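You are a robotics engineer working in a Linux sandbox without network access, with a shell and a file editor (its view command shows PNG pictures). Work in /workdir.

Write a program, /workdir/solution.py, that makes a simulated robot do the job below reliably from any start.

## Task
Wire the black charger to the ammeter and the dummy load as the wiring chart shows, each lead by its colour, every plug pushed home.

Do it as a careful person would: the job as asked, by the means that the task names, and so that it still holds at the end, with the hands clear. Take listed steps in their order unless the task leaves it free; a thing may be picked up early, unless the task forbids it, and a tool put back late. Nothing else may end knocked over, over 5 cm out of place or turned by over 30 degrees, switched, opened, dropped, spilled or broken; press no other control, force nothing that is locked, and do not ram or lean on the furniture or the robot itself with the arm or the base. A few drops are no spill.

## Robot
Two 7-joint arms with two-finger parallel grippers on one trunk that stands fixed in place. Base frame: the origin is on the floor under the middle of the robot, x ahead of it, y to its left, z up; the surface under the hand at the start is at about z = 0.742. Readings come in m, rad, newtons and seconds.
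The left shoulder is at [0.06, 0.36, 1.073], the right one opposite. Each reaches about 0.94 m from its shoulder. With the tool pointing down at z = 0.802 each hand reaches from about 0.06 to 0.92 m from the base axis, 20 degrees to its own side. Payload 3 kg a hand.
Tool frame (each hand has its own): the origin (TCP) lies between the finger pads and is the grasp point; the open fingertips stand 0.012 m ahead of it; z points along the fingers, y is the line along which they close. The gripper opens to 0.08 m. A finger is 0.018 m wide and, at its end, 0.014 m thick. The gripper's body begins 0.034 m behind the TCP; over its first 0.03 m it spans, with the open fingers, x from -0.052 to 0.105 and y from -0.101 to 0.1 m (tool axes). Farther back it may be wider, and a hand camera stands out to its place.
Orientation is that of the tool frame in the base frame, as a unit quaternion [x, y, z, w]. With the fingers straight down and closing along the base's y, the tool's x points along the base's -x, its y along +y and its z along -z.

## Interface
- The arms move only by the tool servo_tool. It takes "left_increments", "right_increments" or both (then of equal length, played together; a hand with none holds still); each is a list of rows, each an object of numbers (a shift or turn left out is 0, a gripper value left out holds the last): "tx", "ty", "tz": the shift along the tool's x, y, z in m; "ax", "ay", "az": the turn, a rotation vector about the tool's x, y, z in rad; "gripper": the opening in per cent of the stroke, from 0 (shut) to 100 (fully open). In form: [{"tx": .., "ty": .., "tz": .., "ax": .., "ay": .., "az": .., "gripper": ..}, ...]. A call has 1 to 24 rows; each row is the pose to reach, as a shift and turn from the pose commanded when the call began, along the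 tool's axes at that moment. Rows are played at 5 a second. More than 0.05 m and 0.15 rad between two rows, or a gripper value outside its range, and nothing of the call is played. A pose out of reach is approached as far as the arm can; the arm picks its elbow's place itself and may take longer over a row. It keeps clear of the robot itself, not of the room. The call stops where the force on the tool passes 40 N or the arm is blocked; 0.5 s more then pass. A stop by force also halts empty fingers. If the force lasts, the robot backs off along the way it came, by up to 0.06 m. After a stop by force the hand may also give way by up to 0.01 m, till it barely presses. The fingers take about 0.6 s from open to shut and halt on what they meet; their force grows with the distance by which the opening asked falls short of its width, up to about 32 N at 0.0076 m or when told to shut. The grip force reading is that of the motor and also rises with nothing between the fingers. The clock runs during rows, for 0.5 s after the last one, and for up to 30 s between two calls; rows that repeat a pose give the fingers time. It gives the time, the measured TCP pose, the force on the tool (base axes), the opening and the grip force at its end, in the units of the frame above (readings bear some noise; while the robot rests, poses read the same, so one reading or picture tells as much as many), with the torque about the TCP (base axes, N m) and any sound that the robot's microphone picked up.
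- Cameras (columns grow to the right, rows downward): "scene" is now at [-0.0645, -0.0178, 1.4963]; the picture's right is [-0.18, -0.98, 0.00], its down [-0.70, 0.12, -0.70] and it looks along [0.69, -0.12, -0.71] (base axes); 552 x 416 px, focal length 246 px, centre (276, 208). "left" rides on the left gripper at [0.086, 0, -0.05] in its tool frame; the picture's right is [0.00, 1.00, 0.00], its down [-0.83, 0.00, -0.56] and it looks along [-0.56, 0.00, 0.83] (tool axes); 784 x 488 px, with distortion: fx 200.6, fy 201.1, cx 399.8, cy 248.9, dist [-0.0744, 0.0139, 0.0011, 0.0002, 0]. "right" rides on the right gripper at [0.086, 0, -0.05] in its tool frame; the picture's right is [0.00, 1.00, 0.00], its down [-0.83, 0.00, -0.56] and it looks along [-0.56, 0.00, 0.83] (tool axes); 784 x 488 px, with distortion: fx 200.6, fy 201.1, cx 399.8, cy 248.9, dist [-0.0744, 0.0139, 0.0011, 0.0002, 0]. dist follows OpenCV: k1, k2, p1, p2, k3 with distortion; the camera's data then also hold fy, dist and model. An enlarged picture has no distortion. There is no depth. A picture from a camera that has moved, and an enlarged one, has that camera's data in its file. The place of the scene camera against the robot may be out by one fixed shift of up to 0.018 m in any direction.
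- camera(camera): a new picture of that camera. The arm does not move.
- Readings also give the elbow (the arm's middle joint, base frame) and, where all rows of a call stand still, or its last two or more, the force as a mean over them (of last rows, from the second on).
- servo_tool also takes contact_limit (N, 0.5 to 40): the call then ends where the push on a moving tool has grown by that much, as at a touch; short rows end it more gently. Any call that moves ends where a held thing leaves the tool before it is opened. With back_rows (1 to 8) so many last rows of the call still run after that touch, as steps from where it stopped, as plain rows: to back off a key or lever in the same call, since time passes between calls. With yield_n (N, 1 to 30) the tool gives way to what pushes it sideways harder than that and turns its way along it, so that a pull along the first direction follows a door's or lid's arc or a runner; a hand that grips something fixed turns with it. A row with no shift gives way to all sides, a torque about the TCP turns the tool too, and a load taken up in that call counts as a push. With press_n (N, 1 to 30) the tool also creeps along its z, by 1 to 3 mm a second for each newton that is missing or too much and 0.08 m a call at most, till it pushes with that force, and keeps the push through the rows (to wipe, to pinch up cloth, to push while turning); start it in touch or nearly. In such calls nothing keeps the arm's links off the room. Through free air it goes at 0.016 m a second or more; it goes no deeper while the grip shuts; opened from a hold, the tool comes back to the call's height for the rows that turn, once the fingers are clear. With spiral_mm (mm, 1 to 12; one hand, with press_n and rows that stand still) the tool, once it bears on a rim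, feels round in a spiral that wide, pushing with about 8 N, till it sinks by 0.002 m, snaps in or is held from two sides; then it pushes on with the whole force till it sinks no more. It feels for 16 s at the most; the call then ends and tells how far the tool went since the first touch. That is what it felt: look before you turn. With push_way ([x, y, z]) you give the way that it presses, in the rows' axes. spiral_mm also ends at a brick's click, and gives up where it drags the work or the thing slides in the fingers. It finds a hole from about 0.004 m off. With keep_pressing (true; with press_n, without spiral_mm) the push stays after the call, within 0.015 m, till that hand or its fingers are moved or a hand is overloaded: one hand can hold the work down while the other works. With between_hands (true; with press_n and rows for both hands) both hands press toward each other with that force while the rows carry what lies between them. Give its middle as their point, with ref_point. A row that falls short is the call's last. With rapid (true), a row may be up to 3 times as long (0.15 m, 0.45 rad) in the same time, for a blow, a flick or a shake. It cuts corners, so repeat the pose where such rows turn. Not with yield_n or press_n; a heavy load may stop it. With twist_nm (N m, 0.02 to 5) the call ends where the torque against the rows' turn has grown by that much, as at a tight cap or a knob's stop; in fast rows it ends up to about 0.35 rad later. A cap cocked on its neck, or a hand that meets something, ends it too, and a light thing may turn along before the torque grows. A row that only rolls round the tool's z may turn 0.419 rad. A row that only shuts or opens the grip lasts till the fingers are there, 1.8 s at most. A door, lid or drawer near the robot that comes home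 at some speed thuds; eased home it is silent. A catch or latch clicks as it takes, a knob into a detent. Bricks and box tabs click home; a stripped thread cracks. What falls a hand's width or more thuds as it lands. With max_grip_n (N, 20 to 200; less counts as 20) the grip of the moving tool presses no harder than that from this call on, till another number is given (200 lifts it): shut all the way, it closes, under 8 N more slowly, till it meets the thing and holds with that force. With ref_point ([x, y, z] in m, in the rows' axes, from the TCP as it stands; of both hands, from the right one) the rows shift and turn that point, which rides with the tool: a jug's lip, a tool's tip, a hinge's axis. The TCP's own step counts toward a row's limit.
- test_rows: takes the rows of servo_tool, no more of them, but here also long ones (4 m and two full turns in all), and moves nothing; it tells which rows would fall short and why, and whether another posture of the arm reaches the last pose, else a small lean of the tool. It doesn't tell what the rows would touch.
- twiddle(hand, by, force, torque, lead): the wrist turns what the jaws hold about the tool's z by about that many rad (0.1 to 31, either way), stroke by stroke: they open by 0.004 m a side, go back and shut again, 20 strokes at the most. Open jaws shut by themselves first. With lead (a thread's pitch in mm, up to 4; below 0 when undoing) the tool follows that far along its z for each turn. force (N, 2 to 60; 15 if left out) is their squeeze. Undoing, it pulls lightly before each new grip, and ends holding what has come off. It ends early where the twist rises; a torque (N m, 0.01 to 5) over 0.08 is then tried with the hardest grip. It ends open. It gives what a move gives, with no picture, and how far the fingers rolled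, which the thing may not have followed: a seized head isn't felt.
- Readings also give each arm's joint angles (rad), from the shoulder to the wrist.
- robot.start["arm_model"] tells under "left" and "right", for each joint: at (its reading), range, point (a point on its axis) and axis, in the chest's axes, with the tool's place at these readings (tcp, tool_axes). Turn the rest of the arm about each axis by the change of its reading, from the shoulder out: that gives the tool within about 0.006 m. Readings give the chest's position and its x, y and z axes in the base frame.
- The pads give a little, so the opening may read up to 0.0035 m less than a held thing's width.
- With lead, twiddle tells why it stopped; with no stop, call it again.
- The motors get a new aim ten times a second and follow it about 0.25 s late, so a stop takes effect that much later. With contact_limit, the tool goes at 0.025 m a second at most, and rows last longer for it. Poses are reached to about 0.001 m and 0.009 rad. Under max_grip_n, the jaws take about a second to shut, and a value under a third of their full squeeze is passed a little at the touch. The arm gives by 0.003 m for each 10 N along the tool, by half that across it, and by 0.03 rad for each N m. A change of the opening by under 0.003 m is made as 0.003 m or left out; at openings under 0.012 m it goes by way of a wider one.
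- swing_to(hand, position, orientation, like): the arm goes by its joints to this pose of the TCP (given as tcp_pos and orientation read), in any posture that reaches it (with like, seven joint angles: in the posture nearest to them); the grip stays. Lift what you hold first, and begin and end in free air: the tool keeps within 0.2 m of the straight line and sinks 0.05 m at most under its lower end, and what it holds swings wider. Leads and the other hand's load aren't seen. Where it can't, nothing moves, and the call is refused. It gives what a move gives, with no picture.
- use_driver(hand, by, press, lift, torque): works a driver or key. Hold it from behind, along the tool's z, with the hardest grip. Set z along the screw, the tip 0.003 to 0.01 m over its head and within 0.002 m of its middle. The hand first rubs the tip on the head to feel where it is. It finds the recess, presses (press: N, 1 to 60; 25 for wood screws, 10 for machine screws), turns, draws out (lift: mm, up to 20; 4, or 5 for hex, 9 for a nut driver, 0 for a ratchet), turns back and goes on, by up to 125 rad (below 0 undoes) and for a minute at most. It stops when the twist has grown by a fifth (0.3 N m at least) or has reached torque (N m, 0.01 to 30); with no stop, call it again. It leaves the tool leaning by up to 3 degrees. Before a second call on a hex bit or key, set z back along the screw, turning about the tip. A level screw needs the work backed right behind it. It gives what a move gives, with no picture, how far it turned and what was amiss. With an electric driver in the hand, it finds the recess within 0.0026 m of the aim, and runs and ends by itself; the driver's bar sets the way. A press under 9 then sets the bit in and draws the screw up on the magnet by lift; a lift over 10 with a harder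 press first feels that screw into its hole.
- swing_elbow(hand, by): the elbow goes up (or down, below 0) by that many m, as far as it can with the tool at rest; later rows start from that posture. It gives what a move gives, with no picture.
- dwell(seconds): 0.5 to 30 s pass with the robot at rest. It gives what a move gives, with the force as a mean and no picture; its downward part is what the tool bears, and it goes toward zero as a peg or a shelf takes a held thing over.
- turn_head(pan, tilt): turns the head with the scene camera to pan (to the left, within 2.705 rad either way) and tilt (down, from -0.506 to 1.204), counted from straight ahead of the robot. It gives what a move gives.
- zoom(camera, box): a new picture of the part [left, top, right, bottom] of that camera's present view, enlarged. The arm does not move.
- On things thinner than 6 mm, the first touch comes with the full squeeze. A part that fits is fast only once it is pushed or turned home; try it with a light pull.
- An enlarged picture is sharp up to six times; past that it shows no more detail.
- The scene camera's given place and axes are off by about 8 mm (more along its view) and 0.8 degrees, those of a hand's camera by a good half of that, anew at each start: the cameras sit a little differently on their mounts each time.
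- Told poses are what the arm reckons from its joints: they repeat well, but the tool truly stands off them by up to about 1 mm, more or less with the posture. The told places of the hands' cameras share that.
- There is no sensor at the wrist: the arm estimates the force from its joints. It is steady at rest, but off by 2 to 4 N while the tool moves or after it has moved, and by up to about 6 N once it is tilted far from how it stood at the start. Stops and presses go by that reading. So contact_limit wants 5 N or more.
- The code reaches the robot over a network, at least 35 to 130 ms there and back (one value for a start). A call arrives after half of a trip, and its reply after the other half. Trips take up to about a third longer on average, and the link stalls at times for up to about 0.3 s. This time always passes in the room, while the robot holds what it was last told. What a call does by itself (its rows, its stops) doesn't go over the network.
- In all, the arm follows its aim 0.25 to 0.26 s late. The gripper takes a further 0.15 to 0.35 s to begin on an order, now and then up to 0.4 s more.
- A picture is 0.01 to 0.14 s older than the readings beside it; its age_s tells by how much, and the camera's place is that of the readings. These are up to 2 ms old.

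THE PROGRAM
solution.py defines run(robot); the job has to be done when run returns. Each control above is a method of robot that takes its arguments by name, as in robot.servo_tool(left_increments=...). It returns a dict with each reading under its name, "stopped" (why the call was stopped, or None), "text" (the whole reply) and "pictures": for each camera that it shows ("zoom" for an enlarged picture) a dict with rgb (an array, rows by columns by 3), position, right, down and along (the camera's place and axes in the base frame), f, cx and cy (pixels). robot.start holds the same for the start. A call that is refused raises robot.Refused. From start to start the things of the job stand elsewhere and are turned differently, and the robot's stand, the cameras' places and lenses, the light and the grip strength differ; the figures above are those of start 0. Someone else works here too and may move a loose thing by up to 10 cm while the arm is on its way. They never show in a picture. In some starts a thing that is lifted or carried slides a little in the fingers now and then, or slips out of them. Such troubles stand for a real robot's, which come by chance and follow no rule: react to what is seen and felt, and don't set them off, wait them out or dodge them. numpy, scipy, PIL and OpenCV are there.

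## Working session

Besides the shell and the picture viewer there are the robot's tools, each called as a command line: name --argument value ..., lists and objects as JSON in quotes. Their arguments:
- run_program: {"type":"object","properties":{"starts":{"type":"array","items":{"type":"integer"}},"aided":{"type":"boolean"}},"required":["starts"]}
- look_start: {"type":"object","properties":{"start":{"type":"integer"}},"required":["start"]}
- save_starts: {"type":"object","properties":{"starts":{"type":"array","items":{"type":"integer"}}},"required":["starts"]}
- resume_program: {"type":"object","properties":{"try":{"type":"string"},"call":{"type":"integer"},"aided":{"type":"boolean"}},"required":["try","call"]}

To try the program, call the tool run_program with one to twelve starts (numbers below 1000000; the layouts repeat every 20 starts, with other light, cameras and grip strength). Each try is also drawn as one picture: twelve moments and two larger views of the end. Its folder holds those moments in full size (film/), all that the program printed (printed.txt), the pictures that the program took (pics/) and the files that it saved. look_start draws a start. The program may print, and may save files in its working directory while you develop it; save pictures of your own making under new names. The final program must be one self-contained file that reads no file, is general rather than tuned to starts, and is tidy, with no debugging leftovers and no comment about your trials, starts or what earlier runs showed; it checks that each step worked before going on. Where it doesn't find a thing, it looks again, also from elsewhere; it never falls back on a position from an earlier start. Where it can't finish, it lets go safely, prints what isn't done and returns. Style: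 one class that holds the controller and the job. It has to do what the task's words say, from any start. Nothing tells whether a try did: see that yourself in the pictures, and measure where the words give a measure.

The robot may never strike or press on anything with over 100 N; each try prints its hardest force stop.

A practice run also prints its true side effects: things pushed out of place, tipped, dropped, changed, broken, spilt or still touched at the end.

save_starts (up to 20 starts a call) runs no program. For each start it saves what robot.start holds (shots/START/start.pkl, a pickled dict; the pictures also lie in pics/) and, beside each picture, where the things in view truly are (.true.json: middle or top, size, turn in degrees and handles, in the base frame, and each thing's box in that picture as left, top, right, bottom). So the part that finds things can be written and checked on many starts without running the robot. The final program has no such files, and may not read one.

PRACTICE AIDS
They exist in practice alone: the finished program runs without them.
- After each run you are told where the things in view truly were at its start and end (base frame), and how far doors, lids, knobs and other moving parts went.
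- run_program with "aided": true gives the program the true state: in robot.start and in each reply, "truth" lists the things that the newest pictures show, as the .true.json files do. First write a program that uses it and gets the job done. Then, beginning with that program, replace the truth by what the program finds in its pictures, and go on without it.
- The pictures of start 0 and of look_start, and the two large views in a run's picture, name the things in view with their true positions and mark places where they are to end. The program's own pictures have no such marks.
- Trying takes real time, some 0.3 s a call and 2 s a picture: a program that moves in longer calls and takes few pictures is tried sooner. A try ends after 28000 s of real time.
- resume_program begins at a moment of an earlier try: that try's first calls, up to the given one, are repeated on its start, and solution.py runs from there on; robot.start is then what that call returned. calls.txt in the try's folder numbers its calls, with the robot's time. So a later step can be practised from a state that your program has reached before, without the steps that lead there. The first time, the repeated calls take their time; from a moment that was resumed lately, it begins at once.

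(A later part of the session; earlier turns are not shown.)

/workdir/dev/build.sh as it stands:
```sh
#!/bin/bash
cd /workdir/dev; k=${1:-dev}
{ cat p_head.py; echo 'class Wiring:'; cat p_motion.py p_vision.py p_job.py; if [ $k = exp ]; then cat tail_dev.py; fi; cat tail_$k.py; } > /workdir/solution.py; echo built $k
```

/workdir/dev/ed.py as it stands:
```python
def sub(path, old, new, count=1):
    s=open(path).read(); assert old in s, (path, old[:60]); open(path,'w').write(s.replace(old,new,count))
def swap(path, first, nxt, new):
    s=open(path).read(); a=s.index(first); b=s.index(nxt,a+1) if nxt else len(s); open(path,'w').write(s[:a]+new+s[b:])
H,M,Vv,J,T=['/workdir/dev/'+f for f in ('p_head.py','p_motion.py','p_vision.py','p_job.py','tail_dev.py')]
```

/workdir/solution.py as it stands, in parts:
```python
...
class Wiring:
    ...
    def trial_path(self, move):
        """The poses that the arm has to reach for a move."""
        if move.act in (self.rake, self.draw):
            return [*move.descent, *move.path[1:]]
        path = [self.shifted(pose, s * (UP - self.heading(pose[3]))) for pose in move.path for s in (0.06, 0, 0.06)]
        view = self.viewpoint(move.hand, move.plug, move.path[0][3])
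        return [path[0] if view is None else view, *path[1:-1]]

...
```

View /workdir/pics/s.png

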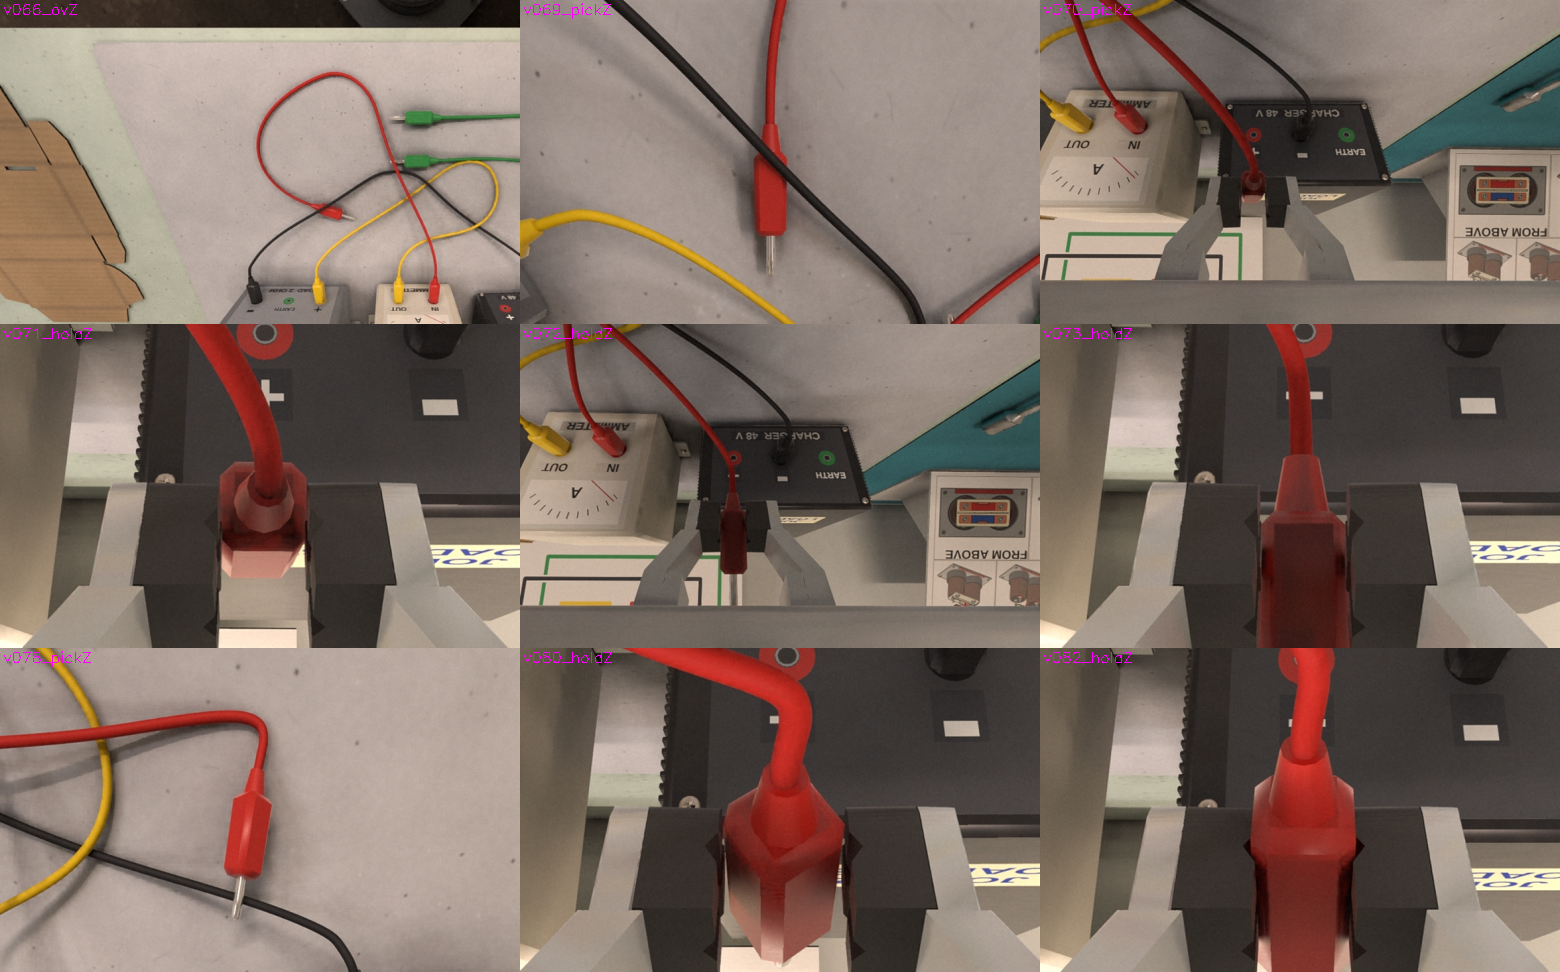

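```bash
cd /workdir; dev/build.sh final; python3 - <<'E'
import ast,re
s=open('solution.py').read(); t=ast.parse(s)
print('lines',s.count('\n'),'max len',max(map(len,s.split('\n'))), 'over 135:',sum(len(l)>135 for l in s.split('\n')))
names=[n.name for n in ast.walk(t) if isinstance(n,ast.FunctionDef)]
for n in names:
    if len(re.findall(r'\b'+n+r'\b',s))<2: print('unused fn',n)
for n in t.body:
    if isinstance(n,ast.Assign):
        for x in ast.walk(n.targets[0]):
            if isinstance(x,ast.Name) and len(re.findall(r'\b'+x.id+r'\b',s))<2: print('unused const',x.id)
    if isinstance(n,(ast.Import,ast.ImportFrom)):
        for a in n.names:
            k=a.asname or a.name
            if len(re.findall(r'\b'+k+r'\b',s))<2: print('unused import',k)
for a in set(re.findall(r'self\.(\w+)',s)):
    if a not in names and len(re.findall(r'self\.'+a+r'\b',s))<2: print('attr once',a)
for f in ast.walk(t):
    if isinstance(f,ast.FunctionDef):
        st={x.id for x in ast.walk(f) if isinstance(x,ast.Name) and isinstance(x.ctx,ast.Store)}|{a.arg for a in f.args.args}
        ld={x.id for x in ast.walk(f) if isinstance(x,ast.Name) and isinstance(x.ctx,ast.Load)}
        if st-ld-{'_','self'}: print(f.name,st-ld-{'_','self'})
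print([n.name for n in t.body if isinstance(n,(ast.ClassDef,ast.FunctionDef))])
print(re.findall(r'.*print\(.*',s)); print(re.findall(r'.*(?:open\(|truth|pickle|trial|start \d).*',s))
E
sed -n 52,66p solution.py; tail -8 solution.py
```

```text
built final
lines 1835 max len 138 over 135: 4
unused fn __init__
['Wiring', 'run']
['                print("Trying again:", trouble)', '            print("Giving up:", trouble)', '            print(f"Not done: the {colour} lead isn\'t plugged into the {device}.")']
['        """The step of colour across each of some straight edges, given for many trial poses as pairs of points."""', '    def trial_path(self, move):', '            if self.arm_follows(move.hand, self.trial_path(move)):']
PINCH_OPEN = 0.018    # and round a cable
LEAD_REACH = 0.40     # a plug is never laid farther than this from its seated twin
OPEN_GROUND = 0.12    # this far from the cases a plug can be gripped however it is turned
GIVE = 0.0003         # metres that the arm gives for a newton

Setback = RuntimeError  # a step didn't work; the job looks afresh and plans again


class Wiring:
    """A pose is x, y, z of the tool, then its yaw, its tilt (fingers leaning forward, away from the
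    hand's camera) and its roll about the forward direction."""

    def __init__(self, robot):
        self.robot = robot
        self.reading = robot.start
            with suppress(*self.troubles):
                self.park(hand)
        for device, colour in self.free_sockets():
            print(f"Not done: the {colour} lead isn't plugged into the {device}.")


def run(robot):
    Wiring(robot).run()
```

```bash
cd /workdir/dev; python3 - <<'E'
from ed import *
sub(J,'def trial_path(self, move):','def poses_needed(self, move):')
sub(J,'self.trial_path(move)','self.poses_needed(move)')
sub(Vv,'given for many trial poses as pairs of points','given for many poses at once as pairs of points')
sub(M,'''    """A pose is x, y, z of the tool, then its yaw, its tilt (fingers leaning forward, away from the
    hand's camera) and its roll about the forward direction."""''','''    """The controller and the job: it looks over the bench, makes one move, and looks again.

    A pose is x, y, z of the tool, then its yaw, its tilt (fingers leaning forward, away from the
    hand's camera) and its roll about the forward direction."""''')
E
cd ..; dev/build.sh final; python3 -c "import ast;ast.parse(open('solution.py').read())"; awk 'length>135' solution.py; cp solution.py dev/bak/final_a.py; cp dev/p_*.py dev/bak/
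```

```text
built final
        return self.clutter(self.finger_strips(pose, 0.012, 0.029)) + 1.5 * self.clutter(self.finger_strips(pose, 0, 0.012), but=[colour])
                            + 3 * self.finger_clutter(pose, plug.colour) + 4 * self.nearest_case(plug.at)[0] + 300 * max(0.003 - room, 0))
            yield Rec(act=self.draw, hand=hand, descent=[self.shifted(pose, z * UP) for z in (0.045, 0.012, 0.0005 - GRIP_LIFT)], idle=0,
        spots = [Rec(at=np.array([x - back, y - aside, TABLE + PLUG_HALF]), yaw=rad(-110)) for back, aside in ((0.2, far), (0.16, down))]
```

run_program --starts '[100,101,102,103,104,105,106,107,108,109,110,119]' --aided false

```text
start 100: the program ran to its end; ended at 721 s after 326 calls; force stops 0; side effects: none; picture: runs/048_start100/film.png
truly, at the start (base frame, m): red test lead middle [0.657, -0.365, 0.745]; red banana plug middle [0.647, -0.215, 0.748], turned 99.0 degrees; red banana plug middle [0.691, -0.219, 0.748], turned 86.0 degrees; black test lead middle [0.654, -0.269, 0.745]; black banana plug middle [0.597, -0.131, 0.748], turned -112.0 degrees; black banana plug middle [0.641, -0.119, 0.748], turned -72.0 degrees; yellow test lead middle [0.583, 0.113, 0.744]; yellow banana plug middle [0.624, -0.029, 0.748], turned -90.0 degrees; yellow banana plug middle [0.667, -0.013, 0.748], turned -65.0 degrees; green test lead middle [0.523, 0.155, 0.745]; green banana plug middle [0.5, 0.0, 0.748], turned -74.0 degrees; green banana plug middle [0.541, 0.012, 0.748], turned 53.0 degrees; nut spinner middle [0.649, 0.312, 0.757], turned 0.0 degrees; brown return box left front ear middle [0.557, -0.499, 0.741], turned to -0.0 degrees (shut 90.0, open 0.0); blue bus bar middle [0.579,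 0.405, 0.755], turned 93.0 degrees; tested charger middle [0.891, 0.116, 0.786], turned -78.0 degrees
truly, at the end (base frame, m): red test lead middle [0.652, -0.066, 0.767]; red banana plug middle [0.743, -0.051, 0.784], turned -98.0 degrees; red banana plug middle [0.765, 0.044, 0.784], turned 103.0 degrees; black test lead middle [0.681, -0.094, 0.777]; black banana plug middle [0.756, 0.087, 0.784], turned -92.0 degrees; black banana plug middle [0.743, -0.293, 0.784], turned -94.0 degrees; yellow test lead middle [0.645, -0.097, 0.767]; yellow banana plug middle [0.743, -0.205, 0.784], turned 92.0 degrees; yellow banana plug middle [0.743, -0.099, 0.783], turned -33.0 degrees; green test lead middle [0.672, -0.081, 0.773]; green banana plug middle [0.746, 0.13, 0.784], turned 55.0 degrees; green banana plug middle [0.743, -0.25, 0.784], turned 113.0 degrees; brown return box inner wall middle [0.514, -0.604, 0.741], turned to 0.0 degrees (shut 90.0, open 0.0); brown return box wall top middle [0.536, -0.604, 0.741], turned to 0.0 degrees (shut 90.0, open 0.0); brown return box left front ear middle [0.557, -0.504, 0.742], turned to 0.0 degrees (shut 90.0, open 0.0); brown return box front wall middle [0.558, -0.604, 0.741], turned to -0.0 degrees (shut 90.0, open 0.0)
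truly, parts that move: brown return box left front ear turns from 90 (shut) to 0 (open) degrees: -0 at the start, -0 to -0 on the way, 0 at the end; brown return box left side turns from 90 (shut) to 0 (open) degrees: 0 at the start, 0 to 0 on the way, -0 at the end; brown return box left back ear turns from 90 (shut) to 0 (open) degrees: 0 at the start, 0 to 0 on the way, 0 at the end; brown return box left lid wing turns from 90 (shut) to 0 (open) degrees: 0 at the start, 0 to 0 on the way, 0 at the end; brown return box inner wall turns from 90 (shut) to 0 (open) degrees: 0 at the start, 0 to 0 on the way, 0 at the end; brown return box wall top turns from 90 (shut) to 0 (open) degrees: -0 at the start, -0 to -0 on the way, 0 at the end; brown return box front wall turns from 90 (shut) to 0 (open) degrees: -0 at the start, -0 to -0 on the way, -0 at the end

start 101: the program ran to its end; ended at 847 s after 388 calls; force stops 0; side effects: none; picture: runs/048_start101/film.png
truly, at the start (base frame, m): red test lead middle [0.476, -0.313, 0.744]; red banana plug middle [0.482, -0.163, 0.748], turned -92.0 degrees; red banana plug middle [0.527, -0.171, 0.748], turned -70.0 degrees; black test lead middle [0.52, -0.341, 0.745]; black banana plug middle [0.582, -0.205, 0.748], turned -39.0 degrees; black banana plug middle [0.621, -0.229, 0.748], turned -105.0 degrees; yellow test lead middle [0.579, 0.078, 0.744]; yellow banana plug middle [0.572, -0.073, 0.748], turned -83.0 degrees; yellow banana plug middle [0.618, -0.068, 0.748], turned -84.0 degrees; green test lead middle [0.42, 0.141, 0.742]; green banana plug middle [0.447, -0.007, 0.748], turned -65.0 degrees; green banana plug middle [0.491, 0.008, 0.748], turned -2.0 degrees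; nut spinner middle [0.599, 0.312, 0.757], turned 0.0 degrees; brown return box left side middle [0.576, -0.499, 0.741], turned to 0.0 degrees (shut 90.0, open 0.0); brown return box left back ear middle [0.643, -0.499, 0.741], turned to 0.0 degrees (shut 90.0, open 0.0); brown return box left front ear middle [0.507, -0.499, 0.741], turned to -0.0 degrees (shut 90.0, open 0.0)
truly, at the end (base frame, m): red test lead middle [0.634, -0.102, 0.776]; red banana plug middle [0.693, -0.051, 0.784], turned 76.0 degrees; red banana plug middle [0.694, 0.054, 0.784], turned -90.0 degrees; black test lead middle [0.665, -0.118, 0.781]; black banana plug middle [0.688, 0.098, 0.784], turned -88.0 degrees; black banana plug middle [0.693, -0.293, 0.783], turned -98.0 degrees; yellow test lead middle [0.608, -0.208, 0.763]; yellow banana plug middle [0.692, -0.099, 0.783], turned -56.0 degrees; yellow banana plug middle [0.69, -0.206, 0.783], turned 52.0 degrees; green test lead middle [0.586, -0.059, 0.764]; green banana plug middle [0.694, -0.25, 0.784], turned -176.0 degrees; green banana plug middle [0.683, 0.142, 0.784], turned 86.0 degrees; brown return box inner wall middle [0.463, -0.6, 0.741], turned to 0.0 degrees (shut 90.0, open 0.0); brown return box left front ear middle [0.507, -0.499, 0.741], turned to -0.0 degrees (shut 90.0, open 0.0); brown return box wall top middle [0.485, -0.6, 0.741], turned to -0.0 degrees (shut 90.0, open 0.0); brown return box front wall middle [0.508, -0.6, 0.741], turned to -0.0 degrees (shut 90.0, open 0.0)
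truly, parts that move: brown return box left side turns from 90 (shut) to 0 (open) degrees: 0 at the start, 0 to 0 on the way, 0 at the end; brown return box left back ear turns from 90 (shut) to 0 (open) degrees: 0 at the start, 0 to 0 on the way, 0 at the end; brown return box left front ear turns from 90 (shut) to 0 (open) degrees: -0 at the start, -0 to -0 on the way, -0 at the end; brown return box left lid wing turns from 90 (shut) to 0 (open) degrees: 0 at the start, 0 to 0 on the way, 0 at the end; brown return box inner wall turns from 90 (shut) to 0 (open) degrees: 0 at the start, 0 to 0 on the way, 0 at the end; brown return box wall top turns from 90 (shut) to 0 (open) degrees: -0 at the start, -0 to -0 on the way, -0 at the end; brown return box front wall turns from 90 (shut) to 0 (open) degrees: -0 at the start, -0 to -0 on the way, -0 at the end
Trying again: other leads lie over the yellow plug
Trying again: the red plug didn't go into the charger

start 102: the program ran to its end; ended at 1438 s after 635 calls; force stops 0; side effects: none; picture: runs/048_start102/film.png
truly, at the start (base frame, m): red test lead middle [0.483, -0.193, 0.744]; red banana plug middle [0.413, -0.06, 0.748], turned -73.0 degrees; red banana plug middle [0.456, -0.045, 0.748], turned -58.0 degrees; black test lead middle [0.545, -0.161, 0.744]; black banana plug middle [0.51, -0.014, 0.748], turned -81.0 degrees; black banana plug middle [0.556, -0.011, 0.748], turned -83.0 degrees; yellow test lead middle [0.581, 0.26, 0.744]; yellow banana plug middle [0.563, 0.111, 0.748], turned -88.0 degrees; yellow banana plug middle [0.608, 0.112, 0.748], turned -89.0 degrees; green test lead middle [0.444, 0.327, 0.744]; green banana plug middle [0.451, 0.177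, 0.748], turned -79.0 degrees; green banana plug middle [0.496, 0.187, 0.748], turned -77.0 degrees; brown return box left side middle [0.526, -0.399, 0.741], turned to 0.0 degrees (shut 90.0, open 0.0); brown return box left back ear middle [0.593, -0.399, 0.741], turned to 0.0 degrees (shut 90.0, open 0.0); brown return box left front ear middle [0.457, -0.399, 0.741], turned to -0.0 degrees (shut 90.0, open 0.0); nut spinner middle [0.55, 0.412, 0.757], turned 0.0 degrees
truly, at the end (base frame, m): red test lead middle [0.512, 0.082, 0.759]; red banana plug middle [0.643, 0.049, 0.784], turned 101.0 degrees; red banana plug middle [0.638, 0.159, 0.784], turned 100.0 degrees; black test lead middle [0.547, -0.005, 0.758]; black banana plug middle [0.638, 0.203, 0.783], turned -114.0 degrees; black banana plug middle [0.643, -0.194, 0.784], turned -82.0 degrees; yellow test lead middle [0.581, -0.119, 0.776]; yellow banana plug middle [0.643, -0.106, 0.784], turned -90.0 degrees; yellow banana plug middle [0.643, 0.001, 0.784], turned 37.0 degrees; green test lead middle [0.56, 0.045, 0.76]; green banana plug middle [0.638, 0.247, 0.784], turned 160.0 degrees; green banana plug middle [0.643, -0.15, 0.783], turned 129.0 degrees; brown return box inner wall middle [0.413, -0.5, 0.741], turned to 0.0 degrees (shut 90.0, open 0.0); brown return box wall top middle [0.435, -0.5, 0.741], turned to -0.0 degrees (shut 90.0, open 0.0); brown return box front wall middle [0.458, -0.5, 0.741], turned to -0.0 degrees (shut 90.0, open 0.0); blue bus bar middle [0.479, 0.505, 0.755], turned 93.0 degrees
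truly, parts that move: brown return box left side turns from 90 (shut) to 0 (open) degrees: 0 at the start, 0 to 0 on the way, 0 at the end; brown return box left back ear turns from 90 (shut) to 0 (open) degrees: 0 at the start, 0 to 0 on the way, 0 at the end; brown return box left front ear turns from 90 (shut) to 0 (open) degrees: -0 at the start, -0 to -0 on the way, -0 at the end; brown return box inner wall turns from 90 (shut) to 0 (open) degrees: 0 at the start, 0 to 0 on the way, 0 at the end; brown return box wall top turns from 90 (shut) to 0 (open) degrees: -0 at the start, -0 to -0 on the way, -0 at the end; brown return box front wall turns from 90 (shut) to 0 (open) degrees: -0 at the start, -0 to -0 on the way, -0 at the end; brown return box right front ear turns from 90 (shut) to 0 (open) degrees: -0 at the start, -0 to -0 on the way, -0 at the end; brown return box left lid wing turns from 90 (shut) to 0 (open) degrees: 0 at the start, 0 to 0 on the way, 0 at the end
Trying again: the yellow plug didn't go into the load
Trying again: the yellow plug didn't go into the load
Trying again: other leads lie over the black plug
Trying again: the fingers didn't close on the black cable
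Trying again: the fingers didn't close on the black cable
Trying again: other leads lie over the red plug
Trying again: a cable is caught

start 103: the program ran to its end; ended at 844 s after 386 calls; force stops 0; side effects: none; picture: runs/048_start103/film.png
truly, at the start (base frame, m): red test lead middle [0.429, -0.234, 0.743]; red banana plug middle [0.453, -0.086, 0.748], turned -179.0 degrees; red banana plug middle [0.497, -0.1, 0.748], turned -163.0 degrees; black test lead middle [0.601, -0.204, 0.744]; black banana plug middle [0.624, -0.055, 0.748], turned -107.0 degrees; black banana plug middle [0.668, -0.069, 0.748], turned -109.0 degrees; yellow test lead middle [0.542, 0.19, 0.745]; yellow banana plug middle [0.559, 0.04, 0.748], turned -84.0 degrees; yellow banana plug middle [0.603, 0.053, 0.748], turned -71.0 degrees; green test lead middle [0.485, 0.162, 0.745]; green banana plug middle [0.435, 0.017, 0.748], turned -122.0 degrees; green banana plug middle [0.482, 0.014, 0.748], turned -138.0 degrees; brown return box left back ear middle [0.643, -0.45, 0.741], turned to 0.0 degrees (shut 90.0, open 0.0); brown return box left side middle [0.576, -0.449, 0.741], turned to 0.0 degrees (shut 90.0, open 0.0); brown return box left lid wing middle [0.709, -0.46, 0.741], turned to 0.0 degrees (shut 90.0, open 0.0); brown return box left front ear middle [0.507, -0.45, 0.741], turned to -0.0 degrees (shut 90.0, open 0.0)
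truly, at the end (base frame, m): red test lead middle [0.536, 0.054, 0.759]; red banana plug middle [0.665, 0.092, 0.784], turned 100.0 degrees; red banana plug middle [0.693, -0.001, 0.784], turned -88.0 degrees; black test lead middle [0.602, -0.062, 0.763]; black banana plug middle [0.693, -0.244, 0.784], turned 52.0 degrees; black banana plug middle [0.658, 0.135, 0.784], turned -175.0 degrees; yellow test lead middle [0.565, -0.053, 0.757]; yellow banana plug middle [0.693, -0.156, 0.784], turned 88.0 degrees; yellow banana plug middle [0.693, -0.049, 0.784], turned -84.0 degrees; green test lead middle [0.595, -0.018, 0.765]; green banana plug middle [0.651, 0.178, 0.784], turned -35.0 degrees; green banana plug middle [0.693, -0.2, 0.784], turned -101.0 degrees; brown return box inner wall middle [0.463, -0.55, 0.741], turned to 0.0 degrees (shut 90.0, open 0.0); brown return box wall top middle [0.485, -0.55, 0.741], turned to -0.0 degrees (shut 90.0, open 0.0); brown return box front wall middle [0.508, -0.55, 0.741], turned to -0.0 degrees (shut 90.0, open 0.0); brown return box left front ear middle [0.507, -0.45, 0.741], turned to -0.0 degrees (shut 90.0, open 0.0)
truly, parts that move: brown return box left back ear turns from 90 (shut) to 0 (open) degrees: 0 at the start, 0 to 0 on the way, 0 at the end; brown return box left side turns from 90 (shut) to 0 (open) degrees: 0 at the start, 0 to 0 on the way, 0 at the end; brown return box left lid wing turns from 90 (shut) to 0 (open) degrees: 0 at the start, 0 to 0 on the way, 0 at the end; brown return box left front ear turns from 90 (shut) to 0 (open) degrees: -0 at the start, -0 to -0 on the way, -0 at the end; brown return box inner wall turns from 90 (shut) to 0 (open) degrees: 0 at the start, 0 to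 0 on the way, 0 at the end; brown return box wall top turns from 90 (shut) to 0 (open) degrees: -0 at the start, -0 to -0 on the way, -0 at the end; brown return box front wall turns from 90 (shut) to 0 (open) degrees: -0 at the start, -0 to -0 on the way, -0 at the end

start 104: the program ran to its end; ended at 1135 s after 516 calls; force stops 0; side effects: none; picture: runs/048_start104/film.png
truly, at the start (base frame, m): red test lead middle [0.323, -0.371, 0.744]; red banana plug middle [0.332, -0.221, 0.748], turned -94.0 degrees; red banana plug middle [0.377, -0.231, 0.748], turned -101.0 degrees; black test lead middle [0.472, -0.331, 0.744]; black banana plug middle [0.462, -0.209, 0.748], turned -55.0 degrees; black banana plug middle [0.502, -0.186, 0.748], turned -68.0 degrees; yellow test lead middle [0.399, 0.136, 0.744]; yellow banana plug middle [0.426, -0.012, 0.748], turned -72.0 degrees; yellow banana plug middle [0.47, 0.004, 0.748], turned -70.0 degrees; green test lead middle [0.449, 0.045, 0.745]; green banana plug middle [0.413, -0.098, 0.748], turned -88.0 degrees; green banana plug middle [0.459, -0.102, 0.748], turned -95.0 degrees; tested charger middle [0.696, 0.109, 0.786], turned -76.0 degrees; nut spinner middle [0.449, 0.312, 0.757], turned 0.0 degrees; brown return box left side middle [0.426, -0.499, 0.741], turned to 0.0 degrees (shut 90.0, open 0.0); cream insulating barrier middle [0.524, 0.405, 0.753], turned -93.0 degrees
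truly, at the end (base frame, m): red test lead middle [0.42, -0.038, 0.765]; red banana plug middle [0.572, 0.033, 0.784], turned 104.0 degrees; red banana plug middle [0.543, -0.051, 0.784], turned -104.0 degrees; black test lead middle [0.476, -0.114, 0.773]; black banana plug middle [0.543, -0.294, 0.784], turned 121.0 degrees; black banana plug middle [0.561, 0.076, 0.784], turned 104.0 degrees; yellow test lead middle [0.462, -0.064, 0.773]; yellow banana plug middle [0.543, -0.206, 0.784], turned 89.0 degrees; yellow banana plug middle [0.543, -0.099, 0.784], turned -63.0 degrees; green test lead middle [0.475, -0.062, 0.765]; green banana plug middle [0.551, 0.118, 0.784], turned -75.0 degrees; green banana plug middle [0.544, -0.25, 0.784], turned 82.0 degrees; brown return box left front ear middle [0.357, -0.499, 0.741], turned to -0.0 degrees (shut 90.0, open 0.0); brown return box left side middle [0.426, -0.499, 0.741], turned to 0.0 degrees (shut 90.0, open 0.0); brown return box front wall middle [0.358, -0.6, 0.741], turned to -0.0 degrees (shut 90.0, open 0.0); brown return box wall top middle [0.335, -0.6, 0.741], turned to -0.0 degrees (shut 90.0, open 0.0)
truly, parts that move: brown return box left side turns from 90 (shut) to 0 (open) degrees: 0 at the start, 0 to 0 on the way, 0 at the end; brown return box left front ear turns from 90 (shut) to 0 (open) degrees: -0 at the start, -0 to -0 on the way, -0 at the end; brown return box front wall turns from 90 (shut) to 0 (open) degrees: -0 at the start, -0 to -0 on the way, -0 at the end; brown return box wall top turns from 90 (shut) to 0 (open) degrees: -0 at the start, -0 to -0 on the way, -0 at the end; brown return box left back ear turns from 90 (shut) to 0 (open) degrees: 0 at the start, 0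 to 0 on the way, 0 at the end; brown return box left lid wing turns from 90 (shut) to 0 (open) degrees: 0 at the start, 0 to 0 on the way, 0 at the end
Trying again: other leads lie over the yellow plug
Trying again: the plug has slid too far in the fingers
Trying again: the green plug doesn't lie as it was seen
Trying again: the green plug doesn't lie as it was seen
Trying again: the green plug doesn't lie as it was seen
Trying again: something is in the way of the fingers at the green lead

start 105: the program ran to its end; ended at 863 s after 381 calls; force stops 0; side effects: none; picture: runs/048_start105/film.png
truly, at the start (base frame, m): red test lead middle [0.398, -0.317, 0.744]; red banana plug middle [0.353, -0.173, 0.748], turned -81.0 degrees; red banana plug middle [0.398, -0.166, 0.748], turned -90.0 degrees; black test lead middle [0.578, -0.334, 0.744]; black banana plug middle [0.519, -0.195, 0.748], turned -84.0 degrees; black banana plug middle [0.564, -0.184, 0.748], turned -74.0 degrees; yellow test lead middle [0.533, 0.195, 0.744]; yellow banana plug middle [0.482, 0.053, 0.748], turned -101.0 degrees; yellow banana plug middle [0.527, 0.044, 0.748], turned -101.0 degrees; green test lead middle [0.401, 0.116, 0.744]; green banana plug middle [0.379, -0.033, 0.748], turned -89.0 degrees; green banana plug middle [0.425, -0.032, 0.748], turned -90.0 degrees; tested charger middle [0.744, 0.149, 0.786], turned -88.0 degrees; nut spinner middle [0.5, 0.362, 0.757], turned 0.0 degrees; red bus bar middle [0.494, 0.455, 0.755], turned -87.0 degrees; cream insulating barrier middle [0.574, 0.455, 0.753], turned -93.0 degrees
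truly, at the end (base frame, m): red test lead middle [0.469, 0.02, 0.761]; red banana plug middle [0.593, -0.001, 0.784], turned 113.0 degrees; red banana plug middle [0.607, 0.101, 0.784], turned 89.0 degrees; black test lead middle [0.524, -0.049, 0.77]; black banana plug middle [0.593, -0.244, 0.784], turned -96.0 degrees; black banana plug middle [0.606, 0.145, 0.784], turned 98.0 degrees; yellow test lead middle [0.475, -0.057, 0.757]; yellow banana plug middle [0.593, -0.049, 0.784], turned -79.0 degrees; yellow banana plug middle [0.593, -0.156, 0.784], turned -147.0 degrees; green test lead middle [0.497, -0.005, 0.763]; green banana plug middle [0.593, -0.2, 0.784], turned 88.0 degrees; green banana plug middle [0.604, 0.189, 0.784], turned 92.0 degrees; brown return box inner wall middle [0.365, -0.556, 0.741], turned to 0.0 degrees (shut 90.0, open 0.0); brown return box wall top middle [0.387, -0.556, 0.741], turned to 0.0 degrees (shut 90.0, open 0.0); brown return box front wall middle [0.41, -0.556, 0.741], turned to -0.0 degrees (shut 90.0, open 0.0); blue bus bar middle [0.43, 0.455, 0.755], turned 93.0 degrees
truly, parts that move: brown return box left back ear turns from 90 (shut) to 0 (open) degrees: 0 at the start, 0 to 0 on the way, 0 at the end; brown return box left side turns from 90 (shut) to 0 (open) degrees: 0 at the start, 0 to 0 on the way, -0 at the end; brown return box inner wall turns from 90 (shut) to 0 (open) degrees: 0 at the start, 0 to 0 on the way, 0 at the end; brown return box wall top turns from 90 (shut) to 0 (open) degrees: -0 at the start, -0 to -0 on the way, 0 at the end; brown return box front wall turns from 90 (shut) to 0 (open) degrees: -0 at the start, -0 to -0 on the way, -0 at the end; brown return box left front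 ear turns from 90 (shut) to 0 (open) degrees: 0 at the start, 0 to 0 on the way, 0 at the end; brown return box left lid wing turns from 90 (shut) to 0 (open) degrees: -0 at the start, -0 to -0 on the way, 0 at the end
Trying again: other leads lie over the green plug

start 106: the program ran to its end; ended at 840 s after 389 calls; force stops 0; side effects: none; picture: runs/048_start106/film.png
truly, at the start (base frame, m): red test lead middle [0.435, -0.104, 0.744]; red banana plug middle [0.368, 0.031, 0.748], turned -72.0 degrees; red banana plug middle [0.412, 0.045, 0.748], turned -74.0 degrees; black test lead middle [0.565, -0.218, 0.744]; black banana plug middle [0.525, -0.073, 0.748], turned -82.0 degrees; black banana plug middle [0.571, -0.068, 0.748], turned -90.0 degrees; yellow test lead middle [0.511, 0.23, 0.744]; yellow banana plug middle [0.482, 0.083, 0.748], turned -92.0 degrees; yellow banana plug middle [0.528, 0.081, 0.748], turned -93.0 degrees; green test lead middle [0.363, 0.358, 0.744]; green banana plug middle [0.376, 0.208, 0.748], turned -76.0 degrees; green banana plug middle [0.42, 0.219, 0.748], turned -77.0 degrees; tested charger middle [0.705, 0.241, 0.786], turned -90.0 degrees; nut spinner middle [0.499, 0.462, 0.757], turned 0.0 degrees; brown return box left side middle [0.476, -0.349, 0.741], turned to 0.0 degrees (shut 90.0, open 0.0); brown return box left back ear middle [0.543, -0.349, 0.741], turned to 0.0 degrees (shut 90.0, open 0.0)
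truly, at the end (base frame, m): red test lead middle [0.448, 0.121, 0.759]; red banana plug middle [0.593, 0.099, 0.784], turned -94.0 degrees; red banana plug middle [0.567, 0.196, 0.784], turned 44.0 degrees; black test lead middle [0.48, 0.043, 0.758]; black banana plug middle [0.567, 0.24, 0.784], turned 98.0 degrees; black banana plug middle [0.594, -0.144, 0.784], turned -113.0 degrees; yellow test lead middle [0.509, 0.067, 0.759]; yellow banana plug middle [0.593, 0.051, 0.784], turned 159.0 degrees; yellow banana plug middle [0.593, -0.056, 0.784], turned 78.0 degrees; green test lead middle [0.477, 0.089, 0.761]; green banana plug middle [0.593, -0.1, 0.784], turned -145.0 degrees; green banana plug middle [0.566, 0.284, 0.784], turned 35.0 degrees; blue bus bar middle [0.429, 0.555, 0.755], turned 93.0 degrees; brown return box right front ear middle [0.407, -0.55, 0.741], turned to -0.0 degrees (shut 90.0, open 0.0); brown return box inner wall middle [0.363, -0.45, 0.741], turned to 0.0 degrees (shut 90.0, open 0.0); brown return box wall top middle [0.385, -0.45, 0.741], turned to 0.0 degrees (shut 90.0, open 0.0)
truly, parts that move: brown return box left side turns from 90 (shut) to 0 (open) degrees: 0 at the start, 0 to 0 on the way, -0 at the end; brown return box left back ear turns from 90 (shut) to 0 (open) degrees: 0 at the start, 0 to 0 on the way, 0 at the end; brown return box right front ear turns from 90 (shut) to 0 (open) degrees: -0 at the start, -0 to -0 on the way, -0 at the end; brown return box inner wall turns from 90 (shut) to 0 (open) degrees: 0 at the start, 0 to 0 on the way, 0 at the end; brown return box wall top turns from 90 (shut) to 0 (open) degrees: -0 at the start, -0 to -0 on the way, 0 at the end; brown return box front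 wall turns from 90 (shut) to 0 (open) degrees: -0 at the start, -0 to -0 on the way, -0 at the end; brown return box left lid wing turns from 90 (shut) to 0 (open) degrees: 0 at the start, 0 to 0 on the way, 0 at the end; brown return box left front ear turns from 90 (shut) to 0 (open) degrees: -0 at the start, -0 to -0 on the way, -0 at the end
Trying again: other leads lie over the red plug

start 107: the program ran to its end; ended at 846 s after 382 calls; force stops 0; side effects: none; picture: runs/048_start107/film.png
truly, at the start (base frame, m): red test lead middle [0.535, -0.299, 0.744]; red banana plug middle [0.486, -0.157, 0.748], turned -76.0 degrees; red banana plug middle [0.531, -0.149, 0.748], turned -79.0 degrees; black test lead middle [0.663, -0.173, 0.744]; black banana plug middle [0.612, -0.032, 0.748], turned -78.0 degrees; black banana plug middle [0.657, -0.023, 0.748], turned -79.0 degrees; yellow test lead middle [0.566, 0.123, 0.744]; yellow banana plug middle [0.507, -0.019, 0.748], turned -96.0 degrees; yellow banana plug middle [0.553, -0.022, 0.748], turned -97.0 degrees; green test lead middle [0.464, 0.2, 0.744]; green banana plug middle [0.467, 0.049, 0.748], turned -80.0 degrees; green banana plug middle [0.512, 0.057, 0.748], turned -87.0 degrees; nut spinner middle [0.599, 0.412, 0.757], turned 0.0 degrees; brown return box left side middle [0.576, -0.399, 0.741], turned to -0.0 degrees (shut 90.0, open 0.0); brown return box left back ear middle [0.643, -0.399, 0.741], turned to 0.0 degrees (shut 90.0, open 0.0); brown return box left front ear middle [0.507, -0.399, 0.741], turned to -0.0 degrees (shut 90.0, open 0.0)
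truly, at the end (base frame, m): red test lead middle [0.573, 0.062, 0.76]; red banana plug middle [0.724, 0.149, 0.784], turned 91.0 degrees; red banana plug middle [0.693, 0.049, 0.784], turned 136.0 degrees; black test lead middle [0.623, -0.015, 0.767]; black banana plug middle [0.693, -0.194, 0.784], turned -91.0 degrees; black banana plug middle [0.722, 0.192, 0.784], turned -92.0 degrees; yellow test lead middle [0.63, 0.021, 0.757]; yellow banana plug middle [0.693, 0.001, 0.784], turned 165.0 degrees; yellow banana plug middle [0.693, -0.106, 0.784], turned 94.0 degrees; green test lead middle [0.604, 0.046, 0.76]; green banana plug middle [0.693, -0.15, 0.784], turned 131.0 degrees; green banana plug middle [0.719, 0.236, 0.784], turned -66.0 degrees; brown return box inner wall middle [0.463, -0.5, 0.741], turned to 0.0 degrees (shut 90.0, open 0.0); brown return box wall top middle [0.485, -0.5, 0.741], turned to 0.0 degrees (shut 90.0, open 0.0); brown return box front wall middle [0.508, -0.5, 0.741], turned to -0.0 degrees (shut 90.0, open 0.0); blue bus bar middle [0.529, 0.505, 0.755], turned 93.0 degrees
truly, parts that move: brown return box left side turns from 90 (shut) to 0 (open) degrees: -0 at the start, -0 to -0 on the way, -0 at the end; brown return box left back ear turns from 90 (shut) to 0 (open) degrees: 0 at the start, 0 to 0 on the way, 0 at the end; brown return box left front ear turns from 90 (shut) to 0 (open) degrees: -0 at the start, -0 to -0 on the way, -0 at the end; brown return box inner wall turns from 90 (shut) to 0 (open) degrees: -0 at the start, -0 to -0 on the way, 0 at the end; brown return box wall top turns from 90 (shut) to 0 (open) degrees: -0 at the start, -0 to -0 on the way, 0 at the end; brown return box front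 wall turns from 90 (shut) to 0 (open) degrees: -0 at the start, -0 to -0 on the way, -0 at the end; brown return box right front ear turns from 90 (shut) to 0 (open) degrees: -0 at the start, -0 to -0 on the way, -0 at the end; brown return box left lid wing turns from 90 (shut) to 0 (open) degrees: 0 at the start, 0 to 0 on the way, 0 at the end

start 108: the program ran to its end; ended at 936 s after 424 calls; force stops 0; side effects: none; picture: runs/048_start108/film.png
truly, at the start (base frame, m): red test lead middle [0.405, -0.127, 0.744]; red banana plug middle [0.392, 0.023, 0.748], turned -93.0 degrees; red banana plug middle [0.438, 0.02, 0.748], turned -95.0 degrees; black test lead middle [0.59, -0.233, 0.744]; black banana plug middle [0.509, -0.106, 0.748], turned -72.0 degrees; black banana plug middle [0.551, -0.088, 0.748], turned -74.0 degrees; yellow test lead middle [0.62, 0.239, 0.744]; yellow banana plug middle [0.508, 0.138, 0.748], turned -129.0 degrees; yellow banana plug middle [0.544, 0.109, 0.748], turned -130.0 degrees; green test lead middle [0.497, 0.398, 0.744]; green banana plug middle [0.498, 0.247, 0.748], turned -88.0 degrees; green banana plug middle [0.544, 0.255, 0.748], turned -84.0 degrees; tested charger middle [0.725, 0.246, 0.786], turned -86.0 degrees; brown return box left back ear middle [0.593, -0.349, 0.741], turned to 0.0 degrees (shut 90.0, open 0.0); nut spinner middle [0.556, 0.452, 0.758], turned 1.0 degrees; brown return box left lid wing middle [0.659, -0.36, 0.741], turned to 0.0 degrees (shut 90.0, open 0.0)
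truly, at the end (base frame, m): red test lead middle [0.474, 0.146, 0.759]; red banana plug middle [0.59, 0.189, 0.784], turned 99.0 degrees; red banana plug middle [0.643, 0.099, 0.784], turned -88.0 degrees; black test lead middle [0.539, 0.039, 0.764]; black banana plug middle [0.643, -0.144, 0.784], turned 90.0 degrees; black banana plug middle [0.587, 0.233, 0.784], turned 97.0 degrees; yellow test lead middle [0.549, -0.005, 0.759]; yellow banana plug middle [0.643, -0.056, 0.783], turned 89.0 degrees; yellow banana plug middle [0.642, 0.051, 0.784], turned 59.0 degrees; green test lead middle [0.51, 0.08, 0.761]; green banana plug middle [0.643, -0.1, 0.784], turned -178.0 degrees; green banana plug middle [0.584, 0.277, 0.784], turned -83.0 degrees; brown return box inner wall middle [0.413, -0.45, 0.741], turned to 0.0 degrees (shut 90.0, open 0.0); brown return box wall top middle [0.435, -0.45, 0.741], turned to 0.0 degrees (shut 90.0, open 0.0); brown return box right front ear middle [0.457, -0.55, 0.741], turned to -0.0 degrees (shut 90.0, open 0.0); blue bus bar middle [0.479, 0.557, 0.755], turned 91.0 degrees
truly, parts that move: brown return box left back ear turns from 90 (shut) to 0 (open) degrees: 0 at the start, 0 to 0 on the way, 0 at the end; brown return box left lid wing turns from 90 (shut) to 0 (open) degrees: 0 at the start, 0 to 0 on the way, 0 at the end; brown return box left side turns from 90 (shut) to 0 (open) degrees: 0 at the start, 0 to 0 on the way, 0 at the end; brown return box inner wall turns from 90 (shut) to 0 (open) degrees: 0 at the start, 0 to 0 on the way, 0 at the end; brown return box right front ear turns from 90 (shut) to 0 (open) degrees: -0 at the start, -0 to -0 on the way, -0 at the end; brown return box wall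 top turns from 90 (shut) to 0 (open) degrees: -0 at the start, -0 to -0 on the way, 0 at the end; brown return box front wall turns from 90 (shut) to 0 (open) degrees: -0 at the start, -0 to -0 on the way, -0 at the end; brown return box left front ear turns from 90 (shut) to 0 (open) degrees: -0 at the start, -0 to -0 on the way, -0 at the end

start 109: the program ran to its end; ended at 1164 s after 512 calls; force stops 0; side effects: none; picture: runs/048_start109/film.png
truly, at the start (base frame, m): red test lead middle [0.435, -0.178, 0.743]; red banana plug middle [0.448, -0.028, 0.748], turned -113.0 degrees; red banana plug middle [0.493, -0.039, 0.748], turned -106.0 degrees; black test lead middle [0.577, -0.104, 0.744]; black banana plug middle [0.633, 0.036, 0.748], turned -119.0 degrees; black banana plug middle [0.673, 0.013, 0.748], turned -121.0 degrees; yellow test lead middle [0.604, 0.34, 0.744]; yellow banana plug middle [0.613, 0.19, 0.748], turned -77.0 degrees; yellow banana plug middle [0.658, 0.199, 0.748], turned -78.0 degrees; green test lead middle [0.53, 0.235, 0.744]; green banana plug middle [0.519, 0.085, 0.748], turned -85.0 degrees; green banana plug middle [0.564, 0.089, 0.748], turned -86.0 degrees; brown return box left side middle [0.576, -0.299, 0.741], turned to 0.0 degrees (shut 90.0, open 0.0); brown return box left back ear middle [0.643, -0.299, 0.741], turned to 0.0 degrees (shut 90.0, open 0.0); brown return box left front ear middle [0.507, -0.299, 0.741], turned to -0.0 degrees (shut 90.0, open 0.0); brown return box left lid wing middle [0.709, -0.309, 0.741], turned to 0.0 degrees (shut 90.0, open 0.0)
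truly, at the end (base frame, m): red test lead middle [0.567, 0.193, 0.757]; red banana plug middle [0.693, 0.149, 0.784], turned 109.0 degrees; red banana plug middle [0.695, 0.263, 0.784], turned -81.0 degrees; black test lead middle [0.609, 0.106, 0.76]; black banana plug middle [0.694, -0.094, 0.784], turned -117.0 degrees; black banana plug middle [0.688, 0.306, 0.783], turned -125.0 degrees; yellow test lead middle [0.603, 0.134, 0.76]; yellow banana plug middle [0.693, 0.101, 0.783], turned 1.0 degrees; yellow banana plug middle [0.693, -0.006, 0.784], turned 86.0 degrees; green test lead middle [0.588, 0.147, 0.759]; green banana plug middle [0.694, -0.05, 0.784], turned 87.0 degrees; green banana plug middle [0.681, 0.349, 0.784], turned -69.0 degrees; brown return box right front ear middle [0.507, -0.5, 0.741], turned to -0.0 degrees (shut 90.0, open 0.0); brown return box inner wall middle [0.463, -0.4, 0.741], turned to 0.0 degrees (shut 90.0, open 0.0); brown return box wall top middle [0.485, -0.4, 0.741], turned to -0.0 degrees (shut 90.0, open 0.0); blue bus bar middle [0.529, 0.605, 0.755], turned 93.0 degrees
truly, parts that move: brown return box left side turns from 90 (shut) to 0 (open) degrees: 0 at the start, 0 to 0 on the way, 0 at the end; brown return box left back ear turns from 90 (shut) to 0 (open) degrees: 0 at the start, 0 to 0 on the way, 0 at the end; brown return box left front ear turns from 90 (shut) to 0 (open) degrees: -0 at the start, -0 to -0 on the way, -0 at the end; brown return box left lid wing turns from 90 (shut) to 0 (open) degrees: 0 at the start, 0 to 0 on the way, 0 at the end; brown return box right front ear turns from 90 (shut) to 0 (open) degrees: -0 at the start, -0 to -0 on the way, -0 at the end; brown return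 box inner wall turns from 90 (shut) to 0 (open) degrees: 0 at the start, 0 to 0 on the way, 0 at the end; brown return box wall top turns from 90 (shut) to 0 (open) degrees: -0 at the start, -0 to -0 on the way, -0 at the end; brown return box front wall turns from 90 (shut) to 0 (open) degrees: -0 at the start, -0 to -0 on the way, -0 at the end
Trying again: other leads lie over the yellow plug
Trying again: there is no room to grip the black plug
Trying again: there is no room to grip the black plug
Trying again: the green plug didn't go into the load
Trying again: a cable is caught
Trying again: the red plug didn't go into the charger

start 110: the program ran to its end; ended at 824 s after 366 calls; force stops 2, the hardest at 40 N; side effects: none; picture: runs/048_start110/film.png
truly, at the start (base frame, m): red test lead middle [0.371, -0.153, 0.742]; red banana plug middle [0.421, -0.012, 0.748], turned -125.0 degrees; red banana plug middle [0.462, -0.033, 0.748], turned 168.0 degrees; black test lead middle [0.602, -0.242, 0.744]; black banana plug middle [0.514, -0.12, 0.748], turned -68.0 degrees; black banana plug middle [0.554, -0.099, 0.748], turned -67.0 degrees; yellow test lead middle [0.572, 0.315, 0.744]; yellow banana plug middle [0.516, 0.175, 0.748], turned -102.0 degrees; yellow banana plug middle [0.561, 0.165, 0.748], turned -103.0 degrees; green test lead middle [0.458, 0.241, 0.744]; green banana plug middle [0.419, 0.095, 0.748], turned -96.0 degrees; green banana plug middle [0.465, 0.09, 0.748], turned -97.0 degrees; brown return box left back ear middle [0.593, -0.349, 0.741], turned to 0.0 degrees (shut 90.0, open 0.0); brown return box left side middle [0.526, -0.349, 0.741], turned to 0.0 degrees (shut 90.0, open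 0.0); nut spinner middle [0.549, 0.462, 0.757], turned 0.0 degrees; brown return box left lid wing middle [0.659, -0.36, 0.741], turned to 0.0 degrees (shut 90.0, open 0.0)
truly, at the end (base frame, m): red test lead middle [0.514, 0.14, 0.758]; red banana plug middle [0.673, 0.183, 0.784], turned 104.0 degrees; red banana plug middle [0.643, 0.099, 0.784], turned 105.0 degrees; black test lead middle [0.569, 0.037, 0.772]; black banana plug middle [0.643, -0.144, 0.784], turned 94.0 degrees; black banana plug middle [0.663, 0.226, 0.784], turned 102.0 degrees; yellow test lead middle [0.514, 0.023, 0.757]; yellow banana plug middle [0.643, 0.051, 0.783], turned 2.0 degrees; yellow banana plug middle [0.643, -0.056, 0.784], turned 77.0 degrees; green test lead middle [0.539, 0.08, 0.762]; green banana plug middle [0.643, -0.1, 0.783], turned 45.0 degrees; green banana plug middle [0.653, 0.269, 0.784], turned 165.0 degrees; brown return box inner wall middle [0.416, -0.449, 0.741], turned to 0.0 degrees (shut 90.0, open 0.0); brown return box right front ear middle [0.456, -0.55, 0.742], turned to 0.0 degrees (shut 90.0, open 0.0); blue bus bar middle [0.479, 0.555, 0.755], turned 93.0 degrees; brown return box wall top middle [0.438, -0.449, 0.741], turned to 0.0 degrees (shut 90.0, open 0.0)
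truly, parts that move: brown return box left back ear turns from 90 (shut) to 0 (open) degrees: 0 at the start, 0 to 0 on the way, 0 at the end; brown return box left side turns from 90 (shut) to 0 (open) degrees: 0 at the start, 0 to 0 on the way, 0 at the end; brown return box left lid wing turns from 90 (shut) to 0 (open) degrees: 0 at the start, 0 to 0 on the way, 0 at the end; brown return box left front ear turns from 90 (shut) to 0 (open) degrees: -0 at the start, -0 to -0 on the way, -0 at the end; brown return box inner wall turns from 90 (shut) to 0 (open) degrees: 0 at the start, 0 to 0 on the way, 0 at the end; brown return box wall top turns from 90 (shut) to 0 (open) degrees: -0 at the start, -0 to -0 on the way, 0 at the end; brown return box right front ear turns from 90 (shut) to 0 (open) degrees: -0 at the start, -0 to -0 on the way, 0 at the end; brown return box front wall turns from 90 (shut) to 0 (open) degrees: -0 at the start, -0 to -0 on the way, -0 at the end
Trying again: the fingers didn't close on the green plug
Trying again: the fingers didn't close on the green plug

start 119: the program ran to its end; ended at 742 s after 329 calls; force stops 0; side effects: none; picture: runs/048_start119/film.png
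truly, at the start (base frame, m): red test lead middle [0.473, -0.286, 0.744]; red banana plug middle [0.389, -0.161, 0.748], turned -55.0 degrees; red banana plug middle [0.431, -0.142, 0.748], turned -37.0 degrees; black test lead middle [0.529, -0.268, 0.745]; black banana plug middle [0.542, -0.116, 0.748], turned -148.0 degrees; black banana plug middle [0.585, -0.132, 0.748], turned -151.0 degrees; yellow test lead middle [0.602, 0.114, 0.744]; yellow banana plug middle [0.584, -0.036, 0.748], turned -88.0 degrees; yellow banana plug middle [0.63, -0.034, 0.748], turned -88.0 degrees; green test lead middle [0.356, 0.117, 0.74]; green banana plug middle [0.386, -0.03, 0.748], turned -60.0 degrees; green banana plug middle [0.429, -0.014, 0.748], turned 9.0 degrees; brown return box left lid wing middle [0.659, -0.409, 0.741], turned to 0.0 degrees (shut 90.0, open 0.0); brown return box left back ear middle [0.593, -0.399, 0.741], turned to 0.0 degrees (shut 90.0, open 0.0); brown return box left side middle [0.526, -0.399, 0.741], turned to -0.0 degrees (shut 90.0, open 0.0); brown return box left front ear middle [0.457, -0.399, 0.741], turned to 0.0 degrees (shut 90.0, open 0.0)
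truly, at the end (base frame, m): red test lead middle [0.572, 0.119, 0.763]; red banana plug middle [0.643, 0.049, 0.784], turned 130.0 degrees; red banana plug middle [0.679, 0.13, 0.784], turned 104.0 degrees; black test lead middle [0.547, -0.016, 0.766]; black banana plug middle [0.668, 0.173, 0.784], turned 105.0 degrees; black banana plug middle [0.643, -0.194, 0.784], turned 99.0 degrees; yellow test lead middle [0.585, 0.051, 0.778]; yellow banana plug middle [0.643, -0.105, 0.784], turned 90.0 degrees; yellow banana plug middle [0.643, 0.001, 0.784], turned 80.0 degrees; green test lead middle [0.543, 0.018, 0.769]; green banana plug middle [0.644, -0.15, 0.784], turned 83.0 degrees; green banana plug middle [0.657, 0.216, 0.784], turned -85.0 degrees; brown return box inner wall middle [0.413, -0.5, 0.741], turned to 0.0 degrees (shut 90.0, open 0.0); brown return box wall top middle [0.435, -0.5, 0.741], turned to 0.0 degrees (shut 90.0, open 0.0); brown return box front wall middle [0.458, -0.5, 0.741], turned to -0.0 degrees (shut 90.0, open 0.0); blue bus bar middle [0.479, 0.505, 0.755], turned 93.0 degrees
truly, parts that move: brown return box left lid wing turns from 90 (shut) to 0 (open) degrees: 0 at the start, 0 to 0 on the way, 0 at the end; brown return box left back ear turns from 90 (shut) to 0 (open) degrees: 0 at the start, 0 to 0 on the way, 0 at the end; brown return box left side turns from 90 (shut) to 0 (open) degrees: -0 at the start, -0 to -0 on the way, -0 at the end; brown return box left front ear turns from 90 (shut) to 0 (open) degrees: 0 at the start, 0 to 0 on the way, 0 at the end; brown return box inner wall turns from 90 (shut) to 0 (open) degrees: -0 at the start, -0 to -0 on the way, 0 at the end; brown return box wall top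 turns from 90 (shut) to 0 (open) degrees: -0 at the start, -0 to -0 on the way, 0 at the end; brown return box front wall turns from 90 (shut) to 0 (open) degrees: -0 at the start, -0 to -0 on the way, -0 at the end; brown return box right front ear turns from 90 (shut) to 0 (open) degrees: 0 at the start, 0 to 0 on the way, -0 at the end
```

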